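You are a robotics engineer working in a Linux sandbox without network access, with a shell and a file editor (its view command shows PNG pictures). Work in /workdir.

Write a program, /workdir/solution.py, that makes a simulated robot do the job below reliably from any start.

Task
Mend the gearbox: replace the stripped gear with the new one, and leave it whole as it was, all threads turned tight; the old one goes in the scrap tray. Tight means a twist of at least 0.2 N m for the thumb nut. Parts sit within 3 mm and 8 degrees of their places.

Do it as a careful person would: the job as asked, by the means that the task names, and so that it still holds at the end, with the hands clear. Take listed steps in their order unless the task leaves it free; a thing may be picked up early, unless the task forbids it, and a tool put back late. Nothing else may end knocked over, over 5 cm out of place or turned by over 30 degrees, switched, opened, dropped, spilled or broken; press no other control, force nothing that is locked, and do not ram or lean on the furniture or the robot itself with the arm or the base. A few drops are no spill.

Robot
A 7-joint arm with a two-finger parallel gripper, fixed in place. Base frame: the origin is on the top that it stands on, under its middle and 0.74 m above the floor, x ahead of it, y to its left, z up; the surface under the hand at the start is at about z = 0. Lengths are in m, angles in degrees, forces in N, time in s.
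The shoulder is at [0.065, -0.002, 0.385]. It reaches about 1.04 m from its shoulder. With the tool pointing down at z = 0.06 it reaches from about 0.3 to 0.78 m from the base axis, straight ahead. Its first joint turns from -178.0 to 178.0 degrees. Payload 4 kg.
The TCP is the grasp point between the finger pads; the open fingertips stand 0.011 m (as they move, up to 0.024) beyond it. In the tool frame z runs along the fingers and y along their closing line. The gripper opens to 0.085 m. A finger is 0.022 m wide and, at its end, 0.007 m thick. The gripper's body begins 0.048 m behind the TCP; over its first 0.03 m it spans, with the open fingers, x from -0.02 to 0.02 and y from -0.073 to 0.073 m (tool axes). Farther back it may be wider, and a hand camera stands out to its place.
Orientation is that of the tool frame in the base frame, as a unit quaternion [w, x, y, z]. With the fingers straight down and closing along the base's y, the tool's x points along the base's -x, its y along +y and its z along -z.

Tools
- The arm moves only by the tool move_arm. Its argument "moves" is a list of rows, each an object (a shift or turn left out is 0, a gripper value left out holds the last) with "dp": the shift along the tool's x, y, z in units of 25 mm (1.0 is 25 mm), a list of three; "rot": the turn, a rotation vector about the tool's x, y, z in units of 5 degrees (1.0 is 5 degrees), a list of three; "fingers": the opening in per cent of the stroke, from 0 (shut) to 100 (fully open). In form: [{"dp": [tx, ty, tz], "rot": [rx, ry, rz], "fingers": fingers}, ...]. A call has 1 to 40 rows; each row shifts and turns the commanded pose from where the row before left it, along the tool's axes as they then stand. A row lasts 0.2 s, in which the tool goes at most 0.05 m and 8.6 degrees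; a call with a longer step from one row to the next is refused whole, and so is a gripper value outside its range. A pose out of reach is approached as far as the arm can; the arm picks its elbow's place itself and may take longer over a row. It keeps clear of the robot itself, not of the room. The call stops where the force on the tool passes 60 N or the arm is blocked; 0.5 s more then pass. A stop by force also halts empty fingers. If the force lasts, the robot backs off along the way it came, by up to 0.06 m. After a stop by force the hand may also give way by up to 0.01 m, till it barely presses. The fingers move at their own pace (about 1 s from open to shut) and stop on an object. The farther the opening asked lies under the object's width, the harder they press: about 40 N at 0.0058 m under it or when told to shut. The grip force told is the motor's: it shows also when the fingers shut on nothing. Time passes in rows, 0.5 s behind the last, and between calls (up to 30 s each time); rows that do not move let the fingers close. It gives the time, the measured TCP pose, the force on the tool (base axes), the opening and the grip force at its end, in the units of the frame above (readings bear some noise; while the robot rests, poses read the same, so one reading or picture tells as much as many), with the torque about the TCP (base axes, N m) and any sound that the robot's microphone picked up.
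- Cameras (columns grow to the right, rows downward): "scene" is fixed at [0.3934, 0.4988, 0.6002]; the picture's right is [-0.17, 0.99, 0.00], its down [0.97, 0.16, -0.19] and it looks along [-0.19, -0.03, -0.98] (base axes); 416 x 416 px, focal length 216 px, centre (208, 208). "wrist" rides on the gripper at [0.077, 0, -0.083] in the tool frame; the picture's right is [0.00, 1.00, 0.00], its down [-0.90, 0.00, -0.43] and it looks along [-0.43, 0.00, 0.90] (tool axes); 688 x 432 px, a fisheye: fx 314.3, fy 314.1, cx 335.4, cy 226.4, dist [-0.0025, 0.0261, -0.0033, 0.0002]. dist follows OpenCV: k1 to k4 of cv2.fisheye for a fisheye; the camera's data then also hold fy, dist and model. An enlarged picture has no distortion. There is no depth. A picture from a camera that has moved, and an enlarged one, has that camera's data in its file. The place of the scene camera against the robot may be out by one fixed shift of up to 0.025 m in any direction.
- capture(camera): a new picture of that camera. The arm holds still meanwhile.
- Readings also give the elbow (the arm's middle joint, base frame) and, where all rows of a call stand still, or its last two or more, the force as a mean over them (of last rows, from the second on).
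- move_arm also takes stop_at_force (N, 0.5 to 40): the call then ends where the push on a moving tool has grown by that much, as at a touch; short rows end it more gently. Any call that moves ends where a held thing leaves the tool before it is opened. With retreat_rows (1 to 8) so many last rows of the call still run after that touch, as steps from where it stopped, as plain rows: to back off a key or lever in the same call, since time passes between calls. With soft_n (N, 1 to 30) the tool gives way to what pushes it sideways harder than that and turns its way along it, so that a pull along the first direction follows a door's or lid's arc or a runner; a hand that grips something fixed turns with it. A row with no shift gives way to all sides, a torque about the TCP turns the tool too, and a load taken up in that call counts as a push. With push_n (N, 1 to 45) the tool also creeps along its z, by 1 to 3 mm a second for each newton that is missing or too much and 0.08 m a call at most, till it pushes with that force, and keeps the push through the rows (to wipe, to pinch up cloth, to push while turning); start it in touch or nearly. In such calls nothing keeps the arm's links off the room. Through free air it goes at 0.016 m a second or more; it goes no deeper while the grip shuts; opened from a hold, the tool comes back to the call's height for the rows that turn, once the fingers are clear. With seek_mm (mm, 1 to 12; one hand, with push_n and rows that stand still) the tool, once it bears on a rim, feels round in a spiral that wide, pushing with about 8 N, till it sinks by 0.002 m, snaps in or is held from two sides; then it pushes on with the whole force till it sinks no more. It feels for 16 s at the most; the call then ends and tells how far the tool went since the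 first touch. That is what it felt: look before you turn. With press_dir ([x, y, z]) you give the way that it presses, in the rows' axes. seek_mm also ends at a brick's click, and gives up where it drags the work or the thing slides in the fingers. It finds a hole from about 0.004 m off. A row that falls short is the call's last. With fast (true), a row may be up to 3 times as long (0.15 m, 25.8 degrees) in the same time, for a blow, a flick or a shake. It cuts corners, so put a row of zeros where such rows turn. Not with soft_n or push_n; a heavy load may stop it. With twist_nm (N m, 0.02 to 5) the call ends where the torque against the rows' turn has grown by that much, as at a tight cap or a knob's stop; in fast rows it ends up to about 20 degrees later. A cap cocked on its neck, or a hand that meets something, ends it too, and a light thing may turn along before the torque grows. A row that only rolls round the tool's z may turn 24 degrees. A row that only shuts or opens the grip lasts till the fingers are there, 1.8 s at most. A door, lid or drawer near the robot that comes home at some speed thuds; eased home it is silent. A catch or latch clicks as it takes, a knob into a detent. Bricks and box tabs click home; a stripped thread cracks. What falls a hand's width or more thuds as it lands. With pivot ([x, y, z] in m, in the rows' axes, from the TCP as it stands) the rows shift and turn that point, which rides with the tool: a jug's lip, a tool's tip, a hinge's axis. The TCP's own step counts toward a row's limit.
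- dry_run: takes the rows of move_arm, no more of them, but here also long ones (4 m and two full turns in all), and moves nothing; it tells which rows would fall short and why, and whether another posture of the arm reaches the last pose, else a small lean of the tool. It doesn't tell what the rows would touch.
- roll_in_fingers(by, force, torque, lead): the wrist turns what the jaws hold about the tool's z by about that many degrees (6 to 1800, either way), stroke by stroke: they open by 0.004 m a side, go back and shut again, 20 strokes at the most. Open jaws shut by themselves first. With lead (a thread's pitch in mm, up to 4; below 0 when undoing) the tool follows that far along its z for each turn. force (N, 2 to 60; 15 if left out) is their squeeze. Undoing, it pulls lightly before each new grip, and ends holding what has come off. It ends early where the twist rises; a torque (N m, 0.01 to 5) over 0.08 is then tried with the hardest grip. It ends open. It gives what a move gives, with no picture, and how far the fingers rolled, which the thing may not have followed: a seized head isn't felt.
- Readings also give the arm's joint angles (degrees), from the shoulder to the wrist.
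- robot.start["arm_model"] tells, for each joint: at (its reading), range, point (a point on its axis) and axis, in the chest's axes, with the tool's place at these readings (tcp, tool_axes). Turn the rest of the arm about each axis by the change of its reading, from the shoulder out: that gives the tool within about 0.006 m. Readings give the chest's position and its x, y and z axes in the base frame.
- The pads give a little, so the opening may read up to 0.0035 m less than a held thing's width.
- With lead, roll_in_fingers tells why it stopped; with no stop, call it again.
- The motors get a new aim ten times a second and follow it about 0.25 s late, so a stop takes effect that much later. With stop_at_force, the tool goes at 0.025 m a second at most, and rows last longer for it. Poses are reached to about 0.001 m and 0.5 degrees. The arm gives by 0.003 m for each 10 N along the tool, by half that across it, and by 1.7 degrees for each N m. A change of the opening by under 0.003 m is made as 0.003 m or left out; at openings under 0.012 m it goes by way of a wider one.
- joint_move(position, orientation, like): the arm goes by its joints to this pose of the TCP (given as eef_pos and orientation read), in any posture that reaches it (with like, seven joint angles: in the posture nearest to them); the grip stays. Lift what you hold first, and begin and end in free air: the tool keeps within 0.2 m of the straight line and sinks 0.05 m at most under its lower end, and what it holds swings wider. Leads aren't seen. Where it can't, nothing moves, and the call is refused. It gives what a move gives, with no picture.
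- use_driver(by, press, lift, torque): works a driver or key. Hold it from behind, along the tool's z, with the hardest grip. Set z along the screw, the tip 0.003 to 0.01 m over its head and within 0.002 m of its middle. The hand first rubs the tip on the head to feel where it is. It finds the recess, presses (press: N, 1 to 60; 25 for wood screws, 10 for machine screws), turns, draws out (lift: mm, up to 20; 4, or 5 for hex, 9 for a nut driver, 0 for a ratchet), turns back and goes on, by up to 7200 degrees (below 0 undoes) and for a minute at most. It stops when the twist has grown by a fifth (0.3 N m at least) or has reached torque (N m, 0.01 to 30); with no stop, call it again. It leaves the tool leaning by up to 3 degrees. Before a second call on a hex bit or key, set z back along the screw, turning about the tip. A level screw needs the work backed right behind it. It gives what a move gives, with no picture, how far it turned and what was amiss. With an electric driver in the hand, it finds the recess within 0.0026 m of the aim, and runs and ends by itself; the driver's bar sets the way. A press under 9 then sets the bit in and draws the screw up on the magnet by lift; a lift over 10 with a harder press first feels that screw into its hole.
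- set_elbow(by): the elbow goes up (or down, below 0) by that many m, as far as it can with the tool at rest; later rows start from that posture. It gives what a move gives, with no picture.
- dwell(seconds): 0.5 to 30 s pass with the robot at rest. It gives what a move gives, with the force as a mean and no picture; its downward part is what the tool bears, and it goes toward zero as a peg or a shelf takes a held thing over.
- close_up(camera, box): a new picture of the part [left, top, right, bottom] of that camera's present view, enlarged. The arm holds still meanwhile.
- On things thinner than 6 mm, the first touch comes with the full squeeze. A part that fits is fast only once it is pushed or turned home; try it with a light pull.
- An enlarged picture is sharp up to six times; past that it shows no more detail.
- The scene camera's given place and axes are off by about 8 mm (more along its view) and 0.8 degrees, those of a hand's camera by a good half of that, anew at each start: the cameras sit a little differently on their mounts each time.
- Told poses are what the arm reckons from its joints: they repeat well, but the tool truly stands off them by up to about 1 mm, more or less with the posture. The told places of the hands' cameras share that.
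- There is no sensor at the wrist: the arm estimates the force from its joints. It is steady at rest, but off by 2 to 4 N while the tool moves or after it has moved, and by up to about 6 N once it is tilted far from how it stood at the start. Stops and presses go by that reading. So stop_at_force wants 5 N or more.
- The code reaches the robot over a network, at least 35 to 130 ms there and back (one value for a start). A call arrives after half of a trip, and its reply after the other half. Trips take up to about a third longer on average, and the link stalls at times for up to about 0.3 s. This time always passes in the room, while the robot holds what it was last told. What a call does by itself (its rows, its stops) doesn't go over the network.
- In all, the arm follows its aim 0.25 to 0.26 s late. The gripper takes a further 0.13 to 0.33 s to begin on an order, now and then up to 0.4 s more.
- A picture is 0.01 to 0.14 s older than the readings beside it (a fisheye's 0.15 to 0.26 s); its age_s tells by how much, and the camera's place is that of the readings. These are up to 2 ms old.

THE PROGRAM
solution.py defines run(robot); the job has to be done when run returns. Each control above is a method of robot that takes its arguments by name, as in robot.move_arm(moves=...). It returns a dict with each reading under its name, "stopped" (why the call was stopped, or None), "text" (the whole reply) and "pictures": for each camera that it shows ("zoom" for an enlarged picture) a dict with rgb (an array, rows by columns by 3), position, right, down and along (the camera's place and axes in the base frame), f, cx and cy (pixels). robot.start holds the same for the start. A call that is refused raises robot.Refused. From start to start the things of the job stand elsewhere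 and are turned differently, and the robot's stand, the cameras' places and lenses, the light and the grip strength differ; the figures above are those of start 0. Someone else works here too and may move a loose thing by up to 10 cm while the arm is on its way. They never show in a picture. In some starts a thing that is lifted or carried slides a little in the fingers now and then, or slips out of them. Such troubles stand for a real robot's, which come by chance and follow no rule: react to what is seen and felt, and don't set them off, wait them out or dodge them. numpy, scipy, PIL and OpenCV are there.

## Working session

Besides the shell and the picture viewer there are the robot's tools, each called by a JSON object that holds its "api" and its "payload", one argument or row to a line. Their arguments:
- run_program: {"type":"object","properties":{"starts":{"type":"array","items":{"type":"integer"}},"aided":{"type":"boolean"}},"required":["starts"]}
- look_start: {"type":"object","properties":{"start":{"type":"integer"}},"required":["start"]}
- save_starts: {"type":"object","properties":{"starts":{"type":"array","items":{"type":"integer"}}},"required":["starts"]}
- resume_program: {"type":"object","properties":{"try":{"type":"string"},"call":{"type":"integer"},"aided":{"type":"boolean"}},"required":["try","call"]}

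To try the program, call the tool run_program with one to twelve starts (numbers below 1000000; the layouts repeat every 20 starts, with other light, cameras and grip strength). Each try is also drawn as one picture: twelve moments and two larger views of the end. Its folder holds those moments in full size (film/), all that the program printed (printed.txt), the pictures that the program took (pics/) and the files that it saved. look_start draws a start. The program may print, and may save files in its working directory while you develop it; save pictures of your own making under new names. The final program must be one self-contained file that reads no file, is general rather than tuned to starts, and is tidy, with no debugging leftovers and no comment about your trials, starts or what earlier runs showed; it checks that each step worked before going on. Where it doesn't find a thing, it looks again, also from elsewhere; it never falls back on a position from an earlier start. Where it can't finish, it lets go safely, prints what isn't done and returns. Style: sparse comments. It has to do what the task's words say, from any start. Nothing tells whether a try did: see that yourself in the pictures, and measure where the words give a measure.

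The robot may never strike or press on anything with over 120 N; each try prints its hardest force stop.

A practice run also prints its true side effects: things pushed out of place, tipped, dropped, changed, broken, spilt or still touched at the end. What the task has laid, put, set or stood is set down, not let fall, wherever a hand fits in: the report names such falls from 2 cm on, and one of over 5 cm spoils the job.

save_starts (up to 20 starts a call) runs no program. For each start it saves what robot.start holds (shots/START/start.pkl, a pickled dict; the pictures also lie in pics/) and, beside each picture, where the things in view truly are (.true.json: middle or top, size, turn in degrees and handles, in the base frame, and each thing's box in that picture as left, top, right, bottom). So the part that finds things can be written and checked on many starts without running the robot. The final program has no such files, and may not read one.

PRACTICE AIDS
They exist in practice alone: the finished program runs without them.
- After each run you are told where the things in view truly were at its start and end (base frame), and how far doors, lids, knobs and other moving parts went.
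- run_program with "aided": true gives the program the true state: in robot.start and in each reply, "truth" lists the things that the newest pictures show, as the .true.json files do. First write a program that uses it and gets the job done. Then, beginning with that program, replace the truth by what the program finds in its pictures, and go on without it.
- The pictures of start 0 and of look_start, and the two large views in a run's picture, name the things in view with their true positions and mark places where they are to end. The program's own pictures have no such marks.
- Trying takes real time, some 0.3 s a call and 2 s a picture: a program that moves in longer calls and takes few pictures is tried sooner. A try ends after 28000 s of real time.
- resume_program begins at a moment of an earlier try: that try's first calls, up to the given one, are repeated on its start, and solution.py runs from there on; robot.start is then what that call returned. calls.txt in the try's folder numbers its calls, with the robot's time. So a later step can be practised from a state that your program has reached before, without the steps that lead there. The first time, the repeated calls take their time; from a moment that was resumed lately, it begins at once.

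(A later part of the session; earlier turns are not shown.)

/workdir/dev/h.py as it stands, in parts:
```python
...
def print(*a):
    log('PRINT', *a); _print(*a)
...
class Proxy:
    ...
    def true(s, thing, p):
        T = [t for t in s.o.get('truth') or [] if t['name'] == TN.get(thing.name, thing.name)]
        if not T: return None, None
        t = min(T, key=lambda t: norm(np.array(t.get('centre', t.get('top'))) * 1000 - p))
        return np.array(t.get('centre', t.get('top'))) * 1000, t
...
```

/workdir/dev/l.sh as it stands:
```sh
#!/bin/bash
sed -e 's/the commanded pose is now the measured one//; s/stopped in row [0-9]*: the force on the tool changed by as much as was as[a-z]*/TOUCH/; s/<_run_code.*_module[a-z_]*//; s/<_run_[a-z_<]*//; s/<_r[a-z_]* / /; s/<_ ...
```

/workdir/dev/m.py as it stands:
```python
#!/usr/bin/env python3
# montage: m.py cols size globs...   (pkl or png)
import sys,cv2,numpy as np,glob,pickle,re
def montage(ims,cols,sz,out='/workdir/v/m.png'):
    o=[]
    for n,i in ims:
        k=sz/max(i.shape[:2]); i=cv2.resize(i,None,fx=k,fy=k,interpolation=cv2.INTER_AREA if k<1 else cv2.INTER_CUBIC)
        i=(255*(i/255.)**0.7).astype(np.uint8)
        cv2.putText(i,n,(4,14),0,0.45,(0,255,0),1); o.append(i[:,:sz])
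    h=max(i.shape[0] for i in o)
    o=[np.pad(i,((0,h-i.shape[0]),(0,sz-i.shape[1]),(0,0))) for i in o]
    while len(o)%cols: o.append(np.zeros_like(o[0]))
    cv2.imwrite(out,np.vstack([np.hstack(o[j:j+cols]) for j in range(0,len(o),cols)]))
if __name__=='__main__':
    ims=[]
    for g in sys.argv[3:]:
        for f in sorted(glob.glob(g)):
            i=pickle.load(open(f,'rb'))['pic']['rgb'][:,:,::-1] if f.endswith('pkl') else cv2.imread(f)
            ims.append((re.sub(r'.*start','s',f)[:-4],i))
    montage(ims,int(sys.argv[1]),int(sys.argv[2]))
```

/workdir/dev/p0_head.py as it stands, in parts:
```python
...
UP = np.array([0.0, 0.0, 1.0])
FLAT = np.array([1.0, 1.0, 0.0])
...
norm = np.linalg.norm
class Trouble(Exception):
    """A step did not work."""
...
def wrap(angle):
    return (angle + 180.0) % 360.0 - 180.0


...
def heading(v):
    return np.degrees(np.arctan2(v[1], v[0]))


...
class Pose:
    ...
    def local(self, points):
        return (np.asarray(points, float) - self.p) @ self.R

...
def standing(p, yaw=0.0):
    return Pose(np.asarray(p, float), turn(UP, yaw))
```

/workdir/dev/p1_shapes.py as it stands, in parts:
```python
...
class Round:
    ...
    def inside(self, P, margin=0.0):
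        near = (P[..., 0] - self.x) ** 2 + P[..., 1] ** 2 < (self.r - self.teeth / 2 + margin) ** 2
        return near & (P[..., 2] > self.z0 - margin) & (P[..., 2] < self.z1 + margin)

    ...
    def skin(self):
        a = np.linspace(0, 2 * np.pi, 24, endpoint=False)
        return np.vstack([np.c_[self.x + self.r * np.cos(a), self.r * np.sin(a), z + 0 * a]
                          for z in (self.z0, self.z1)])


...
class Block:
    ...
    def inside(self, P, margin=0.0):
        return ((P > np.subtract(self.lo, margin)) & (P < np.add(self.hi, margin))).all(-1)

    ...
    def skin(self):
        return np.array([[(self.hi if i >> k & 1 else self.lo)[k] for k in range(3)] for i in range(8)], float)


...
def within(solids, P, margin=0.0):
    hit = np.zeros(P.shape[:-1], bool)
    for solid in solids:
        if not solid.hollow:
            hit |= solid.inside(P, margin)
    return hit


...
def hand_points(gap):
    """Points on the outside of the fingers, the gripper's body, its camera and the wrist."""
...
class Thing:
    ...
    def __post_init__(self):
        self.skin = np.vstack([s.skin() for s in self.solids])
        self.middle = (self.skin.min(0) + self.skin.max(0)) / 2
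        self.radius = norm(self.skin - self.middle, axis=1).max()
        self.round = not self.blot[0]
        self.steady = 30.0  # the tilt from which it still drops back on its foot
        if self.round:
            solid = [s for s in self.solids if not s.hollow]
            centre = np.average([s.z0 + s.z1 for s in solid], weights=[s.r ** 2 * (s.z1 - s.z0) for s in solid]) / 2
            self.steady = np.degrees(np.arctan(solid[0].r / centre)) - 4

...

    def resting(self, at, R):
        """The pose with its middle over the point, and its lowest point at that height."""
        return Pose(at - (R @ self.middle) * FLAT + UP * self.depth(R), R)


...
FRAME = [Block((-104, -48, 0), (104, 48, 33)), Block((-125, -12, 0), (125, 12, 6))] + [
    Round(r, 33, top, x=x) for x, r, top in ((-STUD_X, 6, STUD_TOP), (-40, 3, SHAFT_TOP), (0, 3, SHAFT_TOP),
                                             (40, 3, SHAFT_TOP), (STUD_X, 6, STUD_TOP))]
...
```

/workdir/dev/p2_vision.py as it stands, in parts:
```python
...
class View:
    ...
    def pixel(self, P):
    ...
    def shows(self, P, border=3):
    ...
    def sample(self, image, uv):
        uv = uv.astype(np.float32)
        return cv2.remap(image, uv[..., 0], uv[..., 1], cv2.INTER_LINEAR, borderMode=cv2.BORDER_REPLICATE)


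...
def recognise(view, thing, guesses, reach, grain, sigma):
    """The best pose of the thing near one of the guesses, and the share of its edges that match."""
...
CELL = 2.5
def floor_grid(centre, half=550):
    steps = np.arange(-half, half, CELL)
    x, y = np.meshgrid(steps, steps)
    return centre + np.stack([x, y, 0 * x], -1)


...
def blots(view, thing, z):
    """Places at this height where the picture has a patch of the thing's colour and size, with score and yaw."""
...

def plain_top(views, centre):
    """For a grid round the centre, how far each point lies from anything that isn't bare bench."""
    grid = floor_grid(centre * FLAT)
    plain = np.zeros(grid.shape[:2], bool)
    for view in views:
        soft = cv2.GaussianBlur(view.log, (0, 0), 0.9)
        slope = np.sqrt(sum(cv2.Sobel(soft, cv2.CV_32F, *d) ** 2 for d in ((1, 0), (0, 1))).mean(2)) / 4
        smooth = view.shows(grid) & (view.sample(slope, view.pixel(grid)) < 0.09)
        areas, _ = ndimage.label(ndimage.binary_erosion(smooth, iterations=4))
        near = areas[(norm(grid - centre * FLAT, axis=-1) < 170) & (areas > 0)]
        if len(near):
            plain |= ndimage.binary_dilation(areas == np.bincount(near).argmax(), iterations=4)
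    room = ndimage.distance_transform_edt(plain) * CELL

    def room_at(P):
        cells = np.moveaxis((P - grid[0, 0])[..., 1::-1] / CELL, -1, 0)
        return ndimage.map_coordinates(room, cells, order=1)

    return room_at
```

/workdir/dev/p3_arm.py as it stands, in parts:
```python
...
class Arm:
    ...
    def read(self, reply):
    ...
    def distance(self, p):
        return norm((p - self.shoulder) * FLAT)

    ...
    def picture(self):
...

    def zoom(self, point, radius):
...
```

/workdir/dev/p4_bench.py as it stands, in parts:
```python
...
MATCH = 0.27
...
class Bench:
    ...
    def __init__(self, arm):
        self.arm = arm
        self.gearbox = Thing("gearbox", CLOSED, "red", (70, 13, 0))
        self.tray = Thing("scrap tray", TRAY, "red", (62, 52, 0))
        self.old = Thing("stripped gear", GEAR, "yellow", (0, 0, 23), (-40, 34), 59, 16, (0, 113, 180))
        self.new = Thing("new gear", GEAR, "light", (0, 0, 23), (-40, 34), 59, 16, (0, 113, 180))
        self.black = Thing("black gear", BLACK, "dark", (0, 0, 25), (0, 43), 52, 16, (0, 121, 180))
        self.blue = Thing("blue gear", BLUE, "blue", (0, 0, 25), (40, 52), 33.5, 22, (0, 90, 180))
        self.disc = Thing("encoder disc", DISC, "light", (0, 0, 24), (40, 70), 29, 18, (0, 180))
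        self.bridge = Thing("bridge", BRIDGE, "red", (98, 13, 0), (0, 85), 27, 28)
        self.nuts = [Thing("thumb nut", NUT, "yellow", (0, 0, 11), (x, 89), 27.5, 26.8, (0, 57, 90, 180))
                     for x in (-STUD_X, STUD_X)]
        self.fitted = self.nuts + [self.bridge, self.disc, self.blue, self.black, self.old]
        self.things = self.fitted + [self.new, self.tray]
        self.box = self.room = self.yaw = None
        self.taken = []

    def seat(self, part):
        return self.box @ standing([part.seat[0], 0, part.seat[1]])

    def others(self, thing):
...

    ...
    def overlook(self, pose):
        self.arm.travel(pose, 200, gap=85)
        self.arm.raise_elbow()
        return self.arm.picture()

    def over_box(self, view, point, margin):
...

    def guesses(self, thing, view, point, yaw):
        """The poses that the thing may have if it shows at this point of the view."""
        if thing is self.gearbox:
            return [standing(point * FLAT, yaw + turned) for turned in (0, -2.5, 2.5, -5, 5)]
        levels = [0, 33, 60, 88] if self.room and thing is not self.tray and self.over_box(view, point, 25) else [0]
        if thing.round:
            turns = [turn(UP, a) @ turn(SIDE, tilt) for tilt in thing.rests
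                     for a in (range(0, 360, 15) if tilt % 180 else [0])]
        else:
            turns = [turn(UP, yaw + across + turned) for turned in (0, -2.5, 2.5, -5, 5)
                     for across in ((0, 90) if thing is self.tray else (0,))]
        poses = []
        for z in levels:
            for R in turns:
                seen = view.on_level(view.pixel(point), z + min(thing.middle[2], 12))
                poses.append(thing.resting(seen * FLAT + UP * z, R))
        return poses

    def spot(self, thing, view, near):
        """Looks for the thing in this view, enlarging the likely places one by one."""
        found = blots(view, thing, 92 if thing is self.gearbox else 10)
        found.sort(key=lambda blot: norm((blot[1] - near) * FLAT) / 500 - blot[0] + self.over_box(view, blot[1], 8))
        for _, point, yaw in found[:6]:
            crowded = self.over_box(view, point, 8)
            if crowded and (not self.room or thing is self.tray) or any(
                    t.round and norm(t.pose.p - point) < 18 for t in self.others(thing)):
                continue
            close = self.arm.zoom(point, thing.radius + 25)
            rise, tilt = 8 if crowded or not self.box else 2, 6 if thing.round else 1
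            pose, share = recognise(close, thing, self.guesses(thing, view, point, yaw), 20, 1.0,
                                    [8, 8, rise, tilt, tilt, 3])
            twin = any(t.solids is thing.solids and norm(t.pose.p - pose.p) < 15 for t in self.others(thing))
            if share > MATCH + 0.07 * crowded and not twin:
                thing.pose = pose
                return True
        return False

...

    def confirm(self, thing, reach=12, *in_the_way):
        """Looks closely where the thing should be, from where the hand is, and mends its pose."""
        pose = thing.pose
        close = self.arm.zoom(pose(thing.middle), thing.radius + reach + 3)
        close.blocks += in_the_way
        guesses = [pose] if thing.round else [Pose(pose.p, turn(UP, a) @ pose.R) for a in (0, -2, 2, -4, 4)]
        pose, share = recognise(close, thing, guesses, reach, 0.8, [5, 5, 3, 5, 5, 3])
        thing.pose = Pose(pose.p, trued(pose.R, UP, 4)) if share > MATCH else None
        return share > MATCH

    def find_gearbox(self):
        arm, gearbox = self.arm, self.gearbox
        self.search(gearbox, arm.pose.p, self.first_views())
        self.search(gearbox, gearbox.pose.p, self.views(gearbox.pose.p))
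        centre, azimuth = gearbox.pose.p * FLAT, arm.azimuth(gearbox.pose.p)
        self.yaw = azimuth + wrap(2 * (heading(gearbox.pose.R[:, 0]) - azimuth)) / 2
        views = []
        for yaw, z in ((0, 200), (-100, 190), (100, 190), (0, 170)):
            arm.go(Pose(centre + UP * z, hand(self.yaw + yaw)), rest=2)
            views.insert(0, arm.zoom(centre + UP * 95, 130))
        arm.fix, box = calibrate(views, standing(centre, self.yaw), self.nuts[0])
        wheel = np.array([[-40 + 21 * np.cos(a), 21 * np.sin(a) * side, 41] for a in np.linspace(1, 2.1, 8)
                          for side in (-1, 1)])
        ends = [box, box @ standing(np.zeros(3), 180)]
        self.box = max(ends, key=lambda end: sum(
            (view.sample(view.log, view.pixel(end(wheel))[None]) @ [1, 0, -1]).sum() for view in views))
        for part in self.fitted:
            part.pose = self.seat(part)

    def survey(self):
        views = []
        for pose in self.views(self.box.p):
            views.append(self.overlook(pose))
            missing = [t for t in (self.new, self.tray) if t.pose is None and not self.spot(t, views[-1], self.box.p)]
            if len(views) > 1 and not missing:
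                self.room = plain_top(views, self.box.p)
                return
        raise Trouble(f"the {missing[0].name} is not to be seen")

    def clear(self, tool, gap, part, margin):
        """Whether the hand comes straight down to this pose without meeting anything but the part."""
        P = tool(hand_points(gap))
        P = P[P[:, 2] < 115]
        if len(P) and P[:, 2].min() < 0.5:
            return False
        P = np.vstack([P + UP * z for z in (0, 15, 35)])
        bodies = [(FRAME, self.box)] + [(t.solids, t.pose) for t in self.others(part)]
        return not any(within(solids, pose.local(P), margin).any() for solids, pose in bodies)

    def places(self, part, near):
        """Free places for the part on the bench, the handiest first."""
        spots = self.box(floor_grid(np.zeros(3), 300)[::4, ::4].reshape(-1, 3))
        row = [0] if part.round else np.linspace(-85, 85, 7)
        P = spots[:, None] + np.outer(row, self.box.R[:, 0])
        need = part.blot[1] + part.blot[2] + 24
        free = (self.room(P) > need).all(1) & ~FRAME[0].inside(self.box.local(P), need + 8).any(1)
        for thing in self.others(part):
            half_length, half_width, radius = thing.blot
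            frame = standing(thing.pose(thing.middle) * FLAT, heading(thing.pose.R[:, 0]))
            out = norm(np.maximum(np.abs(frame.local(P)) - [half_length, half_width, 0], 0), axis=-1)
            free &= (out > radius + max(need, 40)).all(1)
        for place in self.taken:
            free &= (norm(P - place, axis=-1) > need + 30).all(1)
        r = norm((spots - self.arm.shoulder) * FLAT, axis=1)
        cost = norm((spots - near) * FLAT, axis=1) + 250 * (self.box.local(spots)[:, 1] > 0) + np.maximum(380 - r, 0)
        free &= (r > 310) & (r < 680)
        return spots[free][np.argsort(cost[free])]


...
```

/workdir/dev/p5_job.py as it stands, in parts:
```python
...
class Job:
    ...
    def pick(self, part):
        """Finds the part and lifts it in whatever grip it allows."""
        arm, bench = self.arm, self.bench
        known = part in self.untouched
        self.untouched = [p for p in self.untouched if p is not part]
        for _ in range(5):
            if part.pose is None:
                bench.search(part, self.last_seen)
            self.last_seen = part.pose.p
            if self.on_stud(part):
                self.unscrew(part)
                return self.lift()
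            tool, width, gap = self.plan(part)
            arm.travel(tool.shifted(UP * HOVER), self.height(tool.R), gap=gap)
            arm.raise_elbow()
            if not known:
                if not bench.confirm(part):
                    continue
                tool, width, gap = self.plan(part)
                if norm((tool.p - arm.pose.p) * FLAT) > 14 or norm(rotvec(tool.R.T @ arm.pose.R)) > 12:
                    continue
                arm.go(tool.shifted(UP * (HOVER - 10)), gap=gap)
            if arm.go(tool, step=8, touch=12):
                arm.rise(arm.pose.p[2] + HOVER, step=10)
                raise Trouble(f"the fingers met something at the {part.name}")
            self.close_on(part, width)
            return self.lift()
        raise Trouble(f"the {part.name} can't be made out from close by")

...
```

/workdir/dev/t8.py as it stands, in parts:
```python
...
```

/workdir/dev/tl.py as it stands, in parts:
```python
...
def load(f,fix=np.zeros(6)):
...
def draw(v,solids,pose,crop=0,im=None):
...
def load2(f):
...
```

```bash
cd /workdir; grep -E "SEE|PRINT" runs/012_start1/log.txt | dev/l.sh | cut -c1-150 | sed -e 's/dguess/dg/; s/ yaw.*//'
```

```text
 SEE 2 spot gearbox share 0.46 [450.2 -75.4 -3.1] tilt 0 dg [-2.2 -3.1 -3.1] ERR [0.6 0.8 -3.1] tilt 0
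 SEE 4 spot gearbox share 0.63 [447.2 -73.4 -4.4] tilt 0 dg [1.8 1.1 -4.4] ERR [-2.2 2.6 -4.4] tilt 0
 SEE 6 spot new gear share 0.59 [353.7 -151. -0.1] tilt 0 dg [-1. 2.9 -0.1] ERR [1.7 -0.9 -0.1] tilt 0
 SEE 8 spot scrap tray share 0.37 [718.8 -122.9 5.3] tilt 2 dg [11.2 2.8 5.3] ERR [-0.9 2.7 5.3] tilt None
 SEE 9 inspect thumb nut share 0.58 [602.2 -31.5 57.5] tilt 1 dg [2.1 0.8 -1.4] ERR [0.1 0.5 0.] tilt 0
 SEE 10 inspect thumb nut share 0.54 [441.2 26.4 59.7] tilt 2 dg [1.8 1.8 0.7] ERR [1. 1.2 1.2] tilt 0
 SEE 11 inspect bridge share 0.50 [478.3 74.9 58.7] tilt 1 dg [-0.3 0.6 0.2] ERR [1.2 1. 0.2] tilt 0
 SEE 12 inspect encoder disc share 0.54 [608.5 27.5 58.5] tilt 0 dg [-0.5 1. -0.1] ERR [0.5 0.5 -0.5] tilt 0
 SEE 13 inspect blue gear share 0.56 [680. -11.2 58.5] tilt 1 dg [-0.8 0.9 -0.3] ERR [0.1 0.8 -0.5] tilt 0
 SEE 14 inspect black gear share 0.42 [628.9 98.2 59.3] tilt 1 dg [-0.2 0.7 -0.2] ERR [1. 1. -0.2] tilt 0
 SEE 15 inspect stripped gear share 0.43 [719. -121.7 122.4] tilt 0 dg [-1.1 0.6 0.4] ERR [0.1 0.3 0.4] tilt 0
 SEE 16 confirm scrap tray share 0.40 [721.5 -124.4 2.7] tilt 2 dg [2.7 -1.5 -2.6] ERR [1.9 1.4 2.7] tilt None
 SEE 17 confirm new gear share 0.50 [352.9 -150.1 0.4] tilt 0 dg [-0.8 0.9 0.5] ERR [0.9 0. 0.4] tilt 0
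 SEE 18 inspect new gear share 0.41 [490.9 -73.6 108.4] tilt 0 dg [-0.2 0.7 -0.3] ERR [0.9 0.5 0.4] tilt 0
 SEE 19 confirm new gear share 0.53 [491.1 -75.1 34.3] tilt 0 dg [0. -0.5 0.3] ERR [1.1 0.9 0.3] tilt 0
 SEE 20 confirm black gear share 0.56 [630.3 98. -0.2] tilt 0 dg [-0.3 0.8 -0.2] ERR [0.2 1.1 -0.7] tilt 0
 SEE 21 inspect black gear share 0.34 [450.3 -74. 109.7] tilt 0 dg [-0.2 0.8 -0.1] ERR [0.4 1. -0.8] tilt 0
 SEE 22 confirm black gear share 0.49 [450.5 -74.9 42.7] tilt 0 dg [-0.5 0.2 -0.3] ERR [0.5 1.2 -0.8] tilt 0
 SEE 23 confirm blue gear share 0.63 [680.9 -12.1 -0.3] tilt 0 dg [0.2 -0.1 -0.3] ERR [0.9 1. -0.3] tilt 0
 SEE 24 inspect blue gear share 0.54 [410.9 -74.9 109.2] tilt 1 dg [0. 0.9 0.2] ERR [-0. 1.1 0.2] tilt 0
 SEE 25 confirm blue gear share 0.56 [410.8 -75.7 52.1] tilt 1 dg [-0.3 -0.1 0.1] ERR [0.9 0.3 0.1] tilt 0
 SEE 26 confirm encoder disc share 0.65 [610.4 26.7 -0.] tilt 1 dg [0.3 0.1 -0.] ERR [1.3 0.6 -0.] tilt 0
 SEE 27 inspect encoder disc share 0.57 [411.4 -75.2 109.2] tilt 1 dg [-0.2 0.7 0.2] ERR [0.3 0.8 0.2] tilt 0
 SEE 28 confirm encoder disc share 0.69 [411.1 -75.4 70.] tilt 0 dg [0.1 0.1 -0.] ERR [1.1 0.5 -0.] tilt 0
 SEE 29 confirm bridge share 0.55 [479.9 75.4 0.8] tilt 0 dg [-0.1 0. 0.8] ERR [0.9 0.4 0.3] tilt 0
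 SEE 30 inspect bridge share 0.47 [451.4 -73.9 119.1] tilt 0 dg [0.1 0.6 -0.7] ERR [0.4 0.1 0.6] tilt 0
 SEE 31 confirm bridge share 0.46 [451.1 -75.2 85.2] tilt 1 dg [0.1 -0.2 0.2] ERR [1.1 0.9 -0.3] tilt 0
 SEE 32 confirm thumb nut share 0.62 [601.2 -33.1 0.3] tilt 1 dg [0.3 0.5 0.3] ERR [1.1 1. -0.2] tilt 0
 SEE 33 inspect thumb nut share 0.56 [538.2 -73.4 120.9] tilt 2 dg [1.4 0.9 1.2] ERR [1.9 0.6 1.4] tilt 0
 SEE 34 confirm thumb nut share 0.59 [537.1 -75.3 89.2] tilt 1 dg [0. -1.3 0.2] ERR [0.9 0.6 0.7] tilt 0
 SEE 35 confirm thumb nut share 0.62 [440.3 24.4 -0.] tilt 1 dg [-0.1 -0.4 -0.] ERR [1.1 0.5 -0.5] tilt 0
 SEE 36 inspect thumb nut share 0.57 [365. -74.7 120.8] tilt 1 dg [0.2 1.1 0.9] ERR [1.8 0.3 1.3] tilt 0
 SEE 37 confirm thumb nut share 0.59 [365.3 -75.7 89.6] tilt 1 dg [0.2 0.3 0.6] ERR [1.2 0.4 1.1] tilt 0
 SEE 39 spot scrap tray share 0.37 [721.2 -122.6 4.9] tilt 2 dg [-23.6 3.6 4.9] ERR [1.3 2.9 4.9] tilt None
 SEE 41 spot stripped gear share 0.60 [722.6 -122.7 4.8] tilt 0 dg [0.4 0.9 4.8] ERR [1.5 1.4 0.8] tilt 0
PRINT The gearbox is mended.
```

```bash
cd /workdir; cat > dev/t6.py <<'E'
exec(open('/workdir/dev/tl.py').read())
ims=[]
for g in sys.argv[3:]:
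  for f in sorted(glob.glob('runs/'+g+'*pkl')):
    v=load2(f); 
    if 'name' in v.d: n,i=draw(v,v.thing.solids,v.fit); ims.append((n+' %.2f'%v.d['share'],i))
    else: ims.append((v.name,v.rgb[:,:,::-1].copy()))
montage(ims,int(sys.argv[1]),int(sys.argv[2]))
E
python3 dev/t6.py 4 420 012_start8/005 012_start8/006 012_start8/009 012_start8/020 012_start8/011 012_start8/047 012_start8/054 012_start8/065; ls runs/012_start8/*wide* | head -5
```

```text
runs/012_start8/001_wide.pkl
runs/012_start8/003_wide.pkl
runs/012_start8/005_wide.pkl
runs/012_start8/011_wide.pkl
runs/012_start8/021_wide.pkl
```

View /workdir/v/m.png

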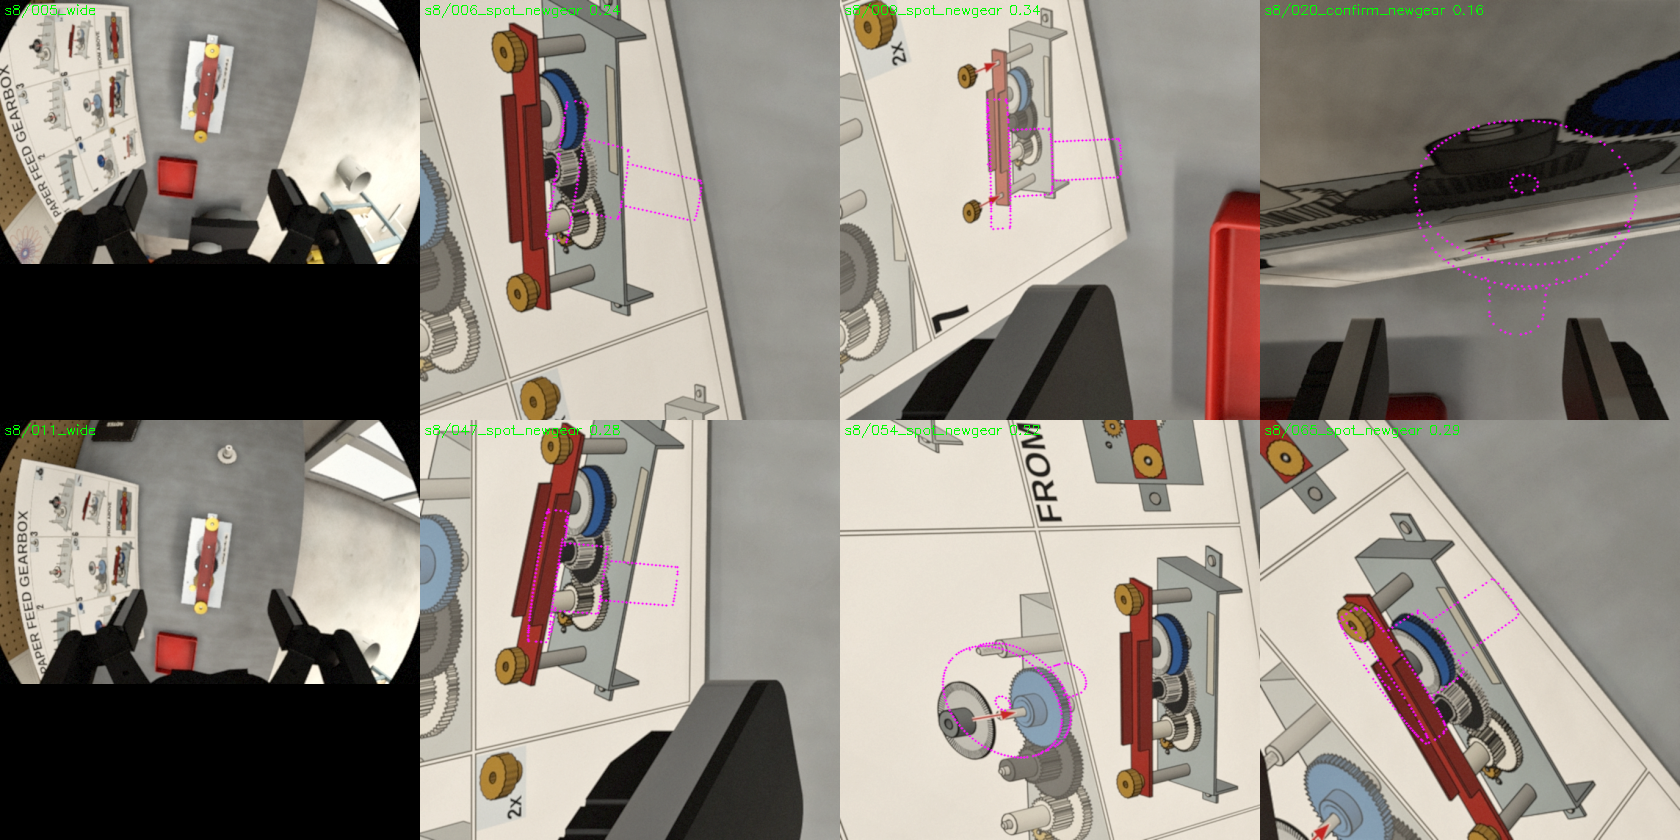

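```bash
cd /workdir
cat > dev/t9.py <<'E'
exec(open('/workdir/dev/tl.py').read())
import json
for s in range(20):
    T={}
    for f in glob.glob(f'shots/{s}/**/*.true.json',recursive=True):
        d=json.load(open(f)); d=d if isinstance(d,list) else d.get('things',d)
        for t in d: T[t['name']]=t
    b=T['bearing bridge']; B=standing(np.array(b['centre'])*1000*FLAT,b['yaw'])
    print(s,[(n,B.local(np.array(t['centre'])*1000).astype(int).tolist(),[int(x*1000) for x in t['size']],int(wrap(t['yaw']-b['yaw']))) for n,t in T.items() if 'centre' in t and not any(k in n for k in ('gear','disc','nut','bridge','scrap'))])
E
python3 dev/t9.py; python3 dev/m.py 3 500 runs/012_start1/room.png 'runs/011_start0/room.png' 'runs/011_start3/room.png' 'runs/011_start7/room.png' 'runs/011_start13/room.png'  'runs/011_start15/room.png' 'runs/011_start18/room.png'
```

```text
0 []
1 []
2 []
3 [('leaflet', [-83, 277, 133], [420, 193, 265], 8)]
4 []
5 []
6 [('leaflet', [80, 312, 133], [420, 193, 265], -5)]
7 []
8 [('leaflet', [-39, 272, 133], [420, 193, 265], 9)]
9 []
10 []
11 []
12 []
13 [('leaflet', [-2, 265, 133], [420, 193, 265], 7), ('notebook', [429, 324, 7], [155, 210, 13], 86)]
14 []
15 [('leaflet', [-66, 223, 133], [420, 193, 265], 1)]
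16 [('leaflet', [-114, 290, 133], [420, 193, 265], -11)]
17 [('leaflet', [22, 265, 133], [420, 193, 265], 0)]
18 [('leaflet', [86, 318, 133], [420, 193, 265], 2), ('notebook', [429, 325, 7], [155, 210, 13], 86)]
19 [('leaflet', [-18, 296, 133], [420, 193, 265], -5)]
```

View /workdir/v/m.png

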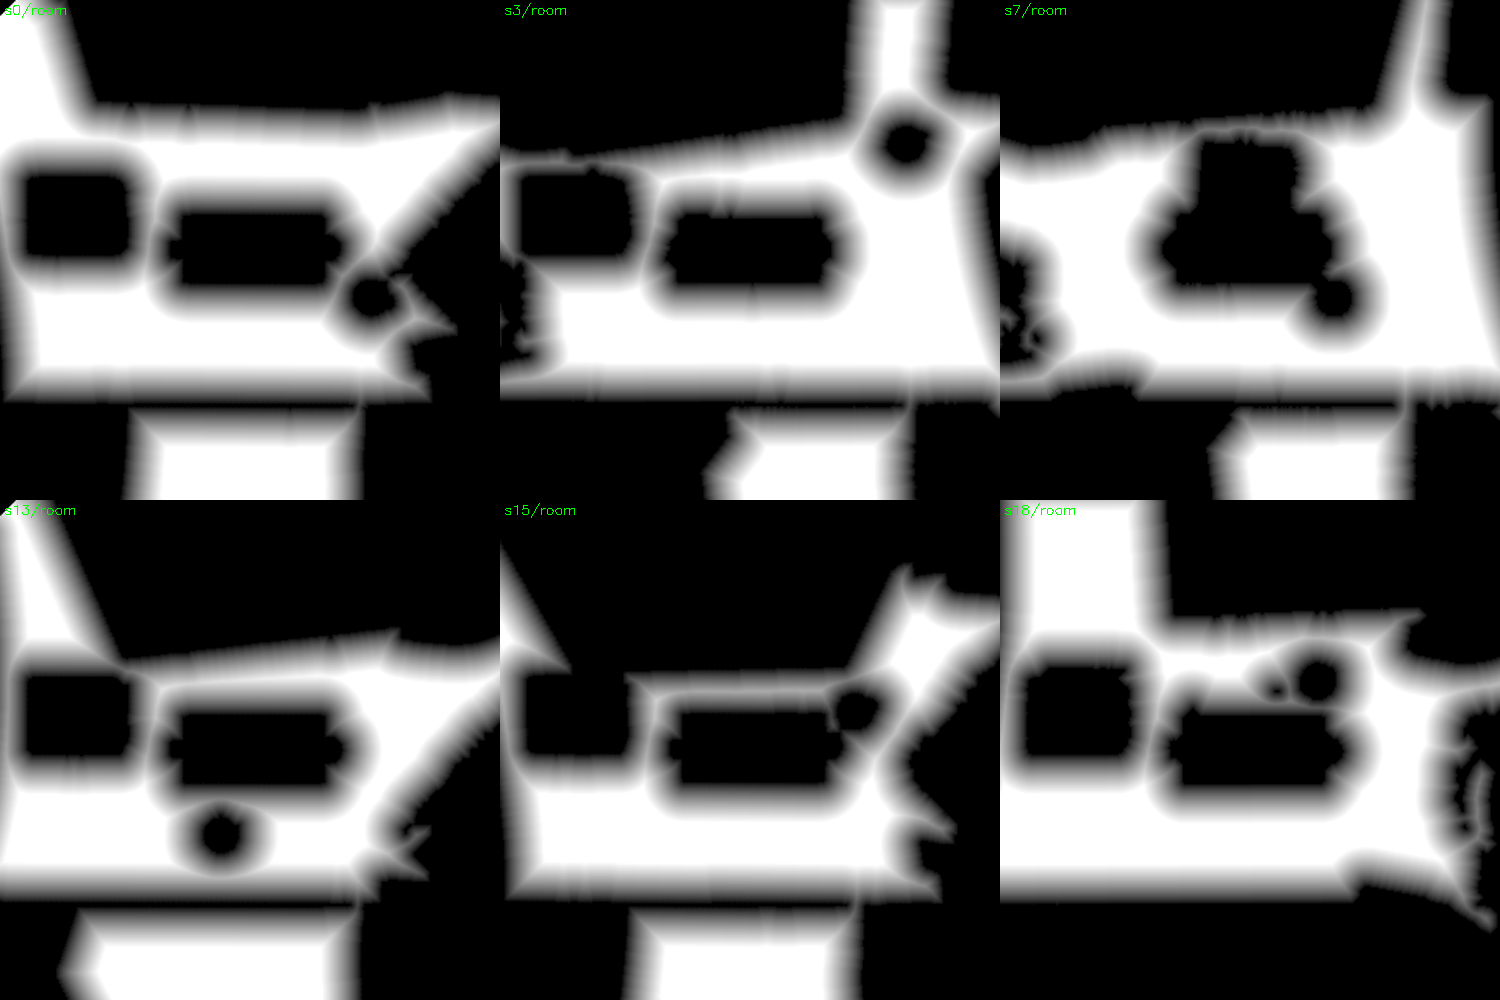

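```bash
cd /workdir; python3 - <<'E'
s=open('dev/p2_vision.py').read()
i=s.index('def plain_top')
s=s[:i]+'''def off_colour(view, thing, pose):
    """The share of the thing's silhouette that has a colour which the thing can't have."""
    P = pose(thing.body)
    P = P[view.shows(P)]
    if not len(P):
        return 1.0
    r, g, b = view.sample(view.log, view.pixel(P)[None])[0].T
    foreign = {"red": r - g < 0.2, "yellow": g - b < 0.1, "blue": r - b > 0.3}
    return foreign.get(thing.colour, np.ptp([r, g, b], axis=0) > 0.5).mean()


class Chart:
    """The bench from above: where it is bare, and where something large and unknown stands."""

    def __init__(self, box):
        self.box, self.cells = box, floor_grid(np.zeros(3))
        self.bare = np.zeros(self.cells.shape[:2], bool)
        self.known = FRAME[0].inside(self.cells, 25)
        self.free = self.unknown = None

    def add(self, view):
        grid = self.box(self.cells)
        soft = cv2.GaussianBlur(view.log, (0, 0), 0.9)
        slope = np.sqrt(sum(cv2.Sobel(soft, cv2.CV_32F, *d) ** 2 for d in ((1, 0), (0, 1))).mean(2)) / 4
        smooth = view.shows(grid) & (view.sample(slope, view.pixel(grid)) < 0.09)
        areas, _ = ndimage.label(ndimage.binary_erosion(smooth, iterations=4))
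        near = areas[(norm(self.cells, axis=-1) < 170) & (areas > 0)]
        if len(near):
            self.bare |= ndimage.binary_dilation(areas == np.bincount(near).argmax(), iterations=4)
        self.measure()

    def explain(self, thing):
        self.known |= thing.distance(self.box(self.cells)) < 20
        self.measure()

    def measure(self):
        def depth(mask):
            return ndimage.distance_transform_edt(mask) * CELL

        self.free = depth(self.bare)
        self.unknown = 48 - depth(depth(~self.bare & ~self.known) < 48) + np.maximum(
            depth(~self.bare & ~self.known) - 48, 0)

    def read(self, field, P):
        cells = (self.box.local(P) - self.cells[0, 0])[..., 1::-1] / CELL
        return ndimage.map_coordinates(field, np.moveaxis(np.atleast_2d(cells), -1, 0), order=1, mode="nearest")


'''
s=s.replace('''        self.free = depth(self.bare)
        self.unknown = 48 - depth(depth(~self.bare & ~self.known) < 48) + np.maximum(
            depth(~self.bare & ~self.known) - 48, 0)
''','''        inside = depth(~self.bare & ~self.known)
        self.free = depth(self.bare)
        self.unknown = np.maximum(inside, 48) - depth(inside < 48)  # below 0 outside; small things drop out
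''')
open('dev/p2_vision.py','w').write(s)

s=open('dev/p1_shapes.py').read()
s=s.replace('''        self.round = not self.blot[0]
''','''        points = np.random.default_rng(0).uniform(self.skin.min(0), self.skin.max(0), (1500, 3))
        self.body = points[within(self.solids, points)]
        self.round = not self.blot[0]
''')
s=s.replace('''    def resting(self''','''    def distance(self, P):
        """How far the points lie from it, seen from above."""
        half_length, half_width, radius = self.blot
        frame = standing(self.pose(self.middle) * FLAT, heading(self.pose.R[:, 0]))
        return norm(np.maximum(np.abs(frame.local(P * FLAT)) - [half_length, half_width, 0], 0), axis=-1) - radius

    def resting(self''')
open('dev/p1_shapes.py','w').write(s)

s=open('dev/p4_bench.py').read()
s=s.replace('''        self.box = self.room = self.yaw = None
        self.taken = []
''','''        self.box = self.chart = self.yaw = None
        self.surveyed = False
        self.taken, self.mistaken = [], []
''')
s=s.replace('''        return self.arm.picture()
''','''        view = self.arm.picture()
        if self.chart:
            self.chart.add(view)
        return view
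''')
s=s.replace("if self.room and thing is not self.tray and self.over_box","if self.surveyed and thing is not self.tray and self.over_box")
i=s.index('    def spot('); j=s.index('    def confirm(')
s=s[:i]+'''    def on_bench(self, thing, point):
        return thing in (self.gearbox, self.tray) or self.chart.read(self.chart.unknown, point)[0] < 8

    def spot(self, thing, view, near):
        """Looks for the thing in this view, enlarging the likely places one by one."""
        ruled_out = self.mistaken + [t.pose.p for t in self.others(thing) if t.round]
        found = [(norm((point - near) * FLAT) / 500 - score, point, yaw, self.over_box(view, point, 8))
                 for score, point, yaw in blots(view, thing, 92 if thing is self.gearbox else 10)
                 if self.on_bench(thing, point) and all(norm(p - point) > 18 for p in ruled_out)]
        for _, point, yaw, crowded in sorted(found, key=lambda blot: blot[0] + blot[3])[:6]:
            if crowded and (thing is self.tray or not self.surveyed):
                break
            close = self.arm.zoom(point, thing.radius + 25)
            rise, tilt = 8 if crowded or not self.box else 2, 6 if thing.round else 1
            pose, share = recognise(close, thing, self.guesses(thing, view, point, yaw), 20, 1.0,
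                                    [8, 8, rise, tilt, tilt, 3])
            twin = any(t.solids is thing.solids and norm(t.pose.p - pose.p) < 15 for t in self.others(thing))
            coloured = thing is self.gearbox or off_colour(close, thing, pose) < 0.3
            if share > MATCH + 0.07 * thing.round and coloured and not twin and self.on_bench(thing, pose.p):
                thing.pose = pose
                if thing is self.tray:
                    self.chart.explain(thing)
                return True
        return False

    def search(self, thing, near, views=None):
        thing.pose = None
        for pose in views or self.views(self.box.p, near):
            if self.spot(thing, self.overlook(pose), near):
                return
        self.mistaken.clear()
        raise Trouble(f"the {thing.name} is not to be seen")

'''+s[j:]
s=s.replace('''        for part in self.fitted:
            part.pose = self.seat(part)

    def survey(self):
        views = []
        for pose in self.views(self.box.p):
            views.append(self.overlook(pose))
            missing = [t for t in (self.new, self.tray) if t.pose is None and not self.spot(t, views[-1], self.box.p)]
            if len(views) > 1 and not missing:
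                self.room = plain_top(views, self.box.p)
                return
''','''        self.chart = Chart(self.box)
        for part in self.fitted:
            part.pose = self.seat(part)

    def survey(self):
        for n, pose in enumerate(self.views(self.box.p)):
            view = self.overlook(pose)
            missing = [t for t in (self.tray, self.new) if t.pose is None and not self.spot(t, view, self.box.p)]
            if n and not missing:
                self.surveyed = True
                return
''')
s=s.replace('''        P = tool(hand_points(gap))
        P = P[P[:, 2] < 115]
        if len(P) and P[:, 2].min() < 0.5:
            return False
        P = np.vstack([P + UP * z for z in (0, 15, 35)])
''','''        P = tool(hand_points(gap))
        behind = P[(self.box.local(P)[:, 1] > 0) & (P[:, 2] < 280)]
        slope = 2.2 * (self.chart.read(self.chart.unknown, behind) + 3 * margin)
        if P[:, 2].min() < 0.5 or (behind[:, 2] < slope).any():
            return False
        P = np.vstack([P[P[:, 2] < 115] + UP * z for z in (0, 15, 35)])
''')
i=s.index('        spots = self.box(floor_grid'); j=s.index('        for place in self.taken')
s=s[:i]+'''        spots = floor_grid(np.zeros(3), 300)[::4, ::4].reshape(-1, 3)
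        spots = self.box(spots[np.abs(spots[:, 1]) < 185])
        row = [0] if part.round else np.linspace(-85, 85, 7)
        P = spots[:, None] + np.outer(row, self.box.R[:, 0])
        need = part.blot[1] + part.blot[2] + 24
        free = (self.chart.read(self.chart.free, P) > need).all(1)
        free &= ~FRAME[0].inside(self.box.local(P), need + 8).any(1)
        for thing in self.others(part):
            free &= (thing.distance(P) > max(need, 40)).all(1)
'''+s[j:]
open('dev/p4_bench.py','w').write(s)

s=open('dev/p5_job.py').read()
s=s.replace('''            if part.pose is None:
                bench.search(part, self.last_seen)
            self.last_seen = part.pose.p
''','''            lost = part.pose is None
            if lost:
                bench.search(part, self.last_seen)
            self.last_seen = part.pose(part.middle)
''')
s=s.replace('''                if not bench.confirm(part):
                    continue
                tool''','''                if not bench.confirm(part):
                    bench.mistaken += [self.last_seen] * lost
                    continue
                tool''')
open('dev/p5_job.py','w').write(s)
E
cat > dev/t10.py <<'E'
exec(open('/workdir/dev/tl.py').read())
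for g in sys.argv[1:]:
  for f in sorted(glob.glob(g)):
    v=load2(f)
    if 'name' in v.d and v.thing.name!='gearbox' and v.d['share']>0.25:
        oc=off_colour(v,v.thing,v.fit)
        print(v.name[:22],'%.2f/%.2f'%(v.d['share'],oc),end=' | ')
E
python3 dev/t10.py 'runs/012_start1/*pkl' 'runs/012_start14/*pkl' 'runs/012_start8/0[0-4]*pkl' 'runs/011_start7/*pkl'
```

```text
s1/006_spot_newgear 0.59/0.00 | s1/008_spot_scraptra 0.37/0.02 | s1/009_inspect_thumbnu 0.58/0.03 | s1/010_inspect_thumbnu 0.54/0.06 | s1/011_inspect_bridge 0.50/0.02 | s1/012_inspect_encoder 0.54/0.00 | s1/013_inspect_bluegea 0.56/0.00 | s1/014_inspect_blackge 0.42/0.00 | s1/015_inspect_strippe 0.43/0.08 | s1/016_confirm_scraptr 0.40/0.08 | s1/017_confirm_newgear 0.50/0.00 | s1/018_inspect_newgear 0.41/0.00 | s1/019_confirm_newgear 0.53/0.00 | s1/020_confirm_blackge 0.56/0.00 | s1/021_inspect_blackge 0.34/0.00 | s1/022_confirm_blackge 0.49/0.00 | s1/023_confirm_bluegea 0.63/0.00 | s1/024_inspect_bluegea 0.54/0.00 | s1/025_confirm_bluegea 0.56/0.00 | s1/026_confirm_encoder 0.65/0.00 | s1/027_inspect_encoder 0.57/0.00 | s1/028_confirm_encoder 0.69/0.00 | s1/029_confirm_bridge 0.55/0.01 | s1/030_inspect_bridge 0.47/0.07 | s1/031_confirm_bridge 0.46/0.02 | s1/032_confirm_thumbnu 0.62/0.06 | s1/033_inspect_thumbnu 0.56/0.05 | s1/034_confirm_thumbnu 0.59/0.06 | s1/035_confirm_thumbnu 0.62/0.06 | s1/036_inspect_thumbnu 0.57/0.07 | s1/037_confirm_thumbnu 0.59/0.06 | s1/039_spot_scraptra 0.37/0.08 | s1/041_spot_stripped 0.60/0.01 | s14/006_spot_newgear 0.59/0.00 | s14/007_spot_scraptra 0.37/0.00 | s14/009_inspect_thumbn 0.56/0.04 | s14/010_inspect_thumbn 0.57/0.05 | s14/011_inspect_bridge 0.51/0.03 | s14/012_inspect_encode 0.56/0.00 | s14/013_inspect_bluege 0.55/0.00 | s14/014_inspect_blackg 0.48/0.00 |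 s14/015_inspect_stripp 0.43/0.05 | s14/016_confirm_scrapt 0.50/0.03 | s14/017_confirm_newgea 0.63/0.00 | s14/018_inspect_newgea 0.49/0.00 | s14/019_confirm_newgea 0.57/0.00 | s14/020_confirm_blackg 0.59/0.00 | s14/021_inspect_blackg 0.40/0.00 | s14/022_confirm_blackg 0.54/0.00 | s14/023_confirm_bluege 0.67/0.00 | s14/024_inspect_bluege 0.54/0.00 | s14/025_confirm_bluege 0.65/0.00 | s14/026_confirm_encode 0.65/0.00 | s14/027_inspect_encode 0.62/0.00 | s14/028_confirm_encode 0.76/0.00 | s14/029_confirm_bridge 0.58/0.01 | s14/030_inspect_bridge 0.51/0.04 | s14/031_confirm_bridge 0.52/0.01 | s14/032_confirm_thumbn 0.62/0.06 | s14/033_inspect_thumbn 0.58/0.08 | s14/034_confirm_thumbn 0.59/0.06 | s14/035_confirm_thumbn 0.60/0.06 | s14/036_inspect_thumbn 0.54/0.06 | s14/037_confirm_thumbn 0.61/0.05 | s14/039_spot_scraptra 0.36/0.04 | s14/041_spot_stripped 0.66/0.02 | s8/009_spot_newgear 0.34/0.36 | s8/010_spot_scraptra 0.38/0.00 | s8/012_inspect_thumbnu 0.54/0.03 | s8/013_inspect_thumbnu 0.53/0.04 | s8/014_inspect_bridge 0.51/0.02 | s8/015_inspect_encoder 0.55/0.00 | s8/016_inspect_bluegea 0.51/0.00 | s8/017_inspect_blackge 0.40/0.00 | s8/018_inspect_strippe 0.39/0.05 | s8/019_confirm_scraptr 0.52/0.00 | s8/022_spot_newgear 0.31/0.34 | s8/025_spot_newgear 0.38/0.35 | s8/028_spot_newgear 0.37/0.34 | s8/031_spot_newgear 0.38/0.36 | s8/034_spot_newgear 0.33/0.39 | s8/037_spot_newgear 0.30/0.39 | s8/040_spot_newgear 0.25/0.29 | s8/042_spot_newgear 0.26/0.13 | s8/045_spot_newgear 0.25/0.00 | s8/047_spot_newgear 0.28/0.45 | s7/007_spot_newgear 0.44/0.32 | s7/008_spot_scraptra 0.35/0.15 | 
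```

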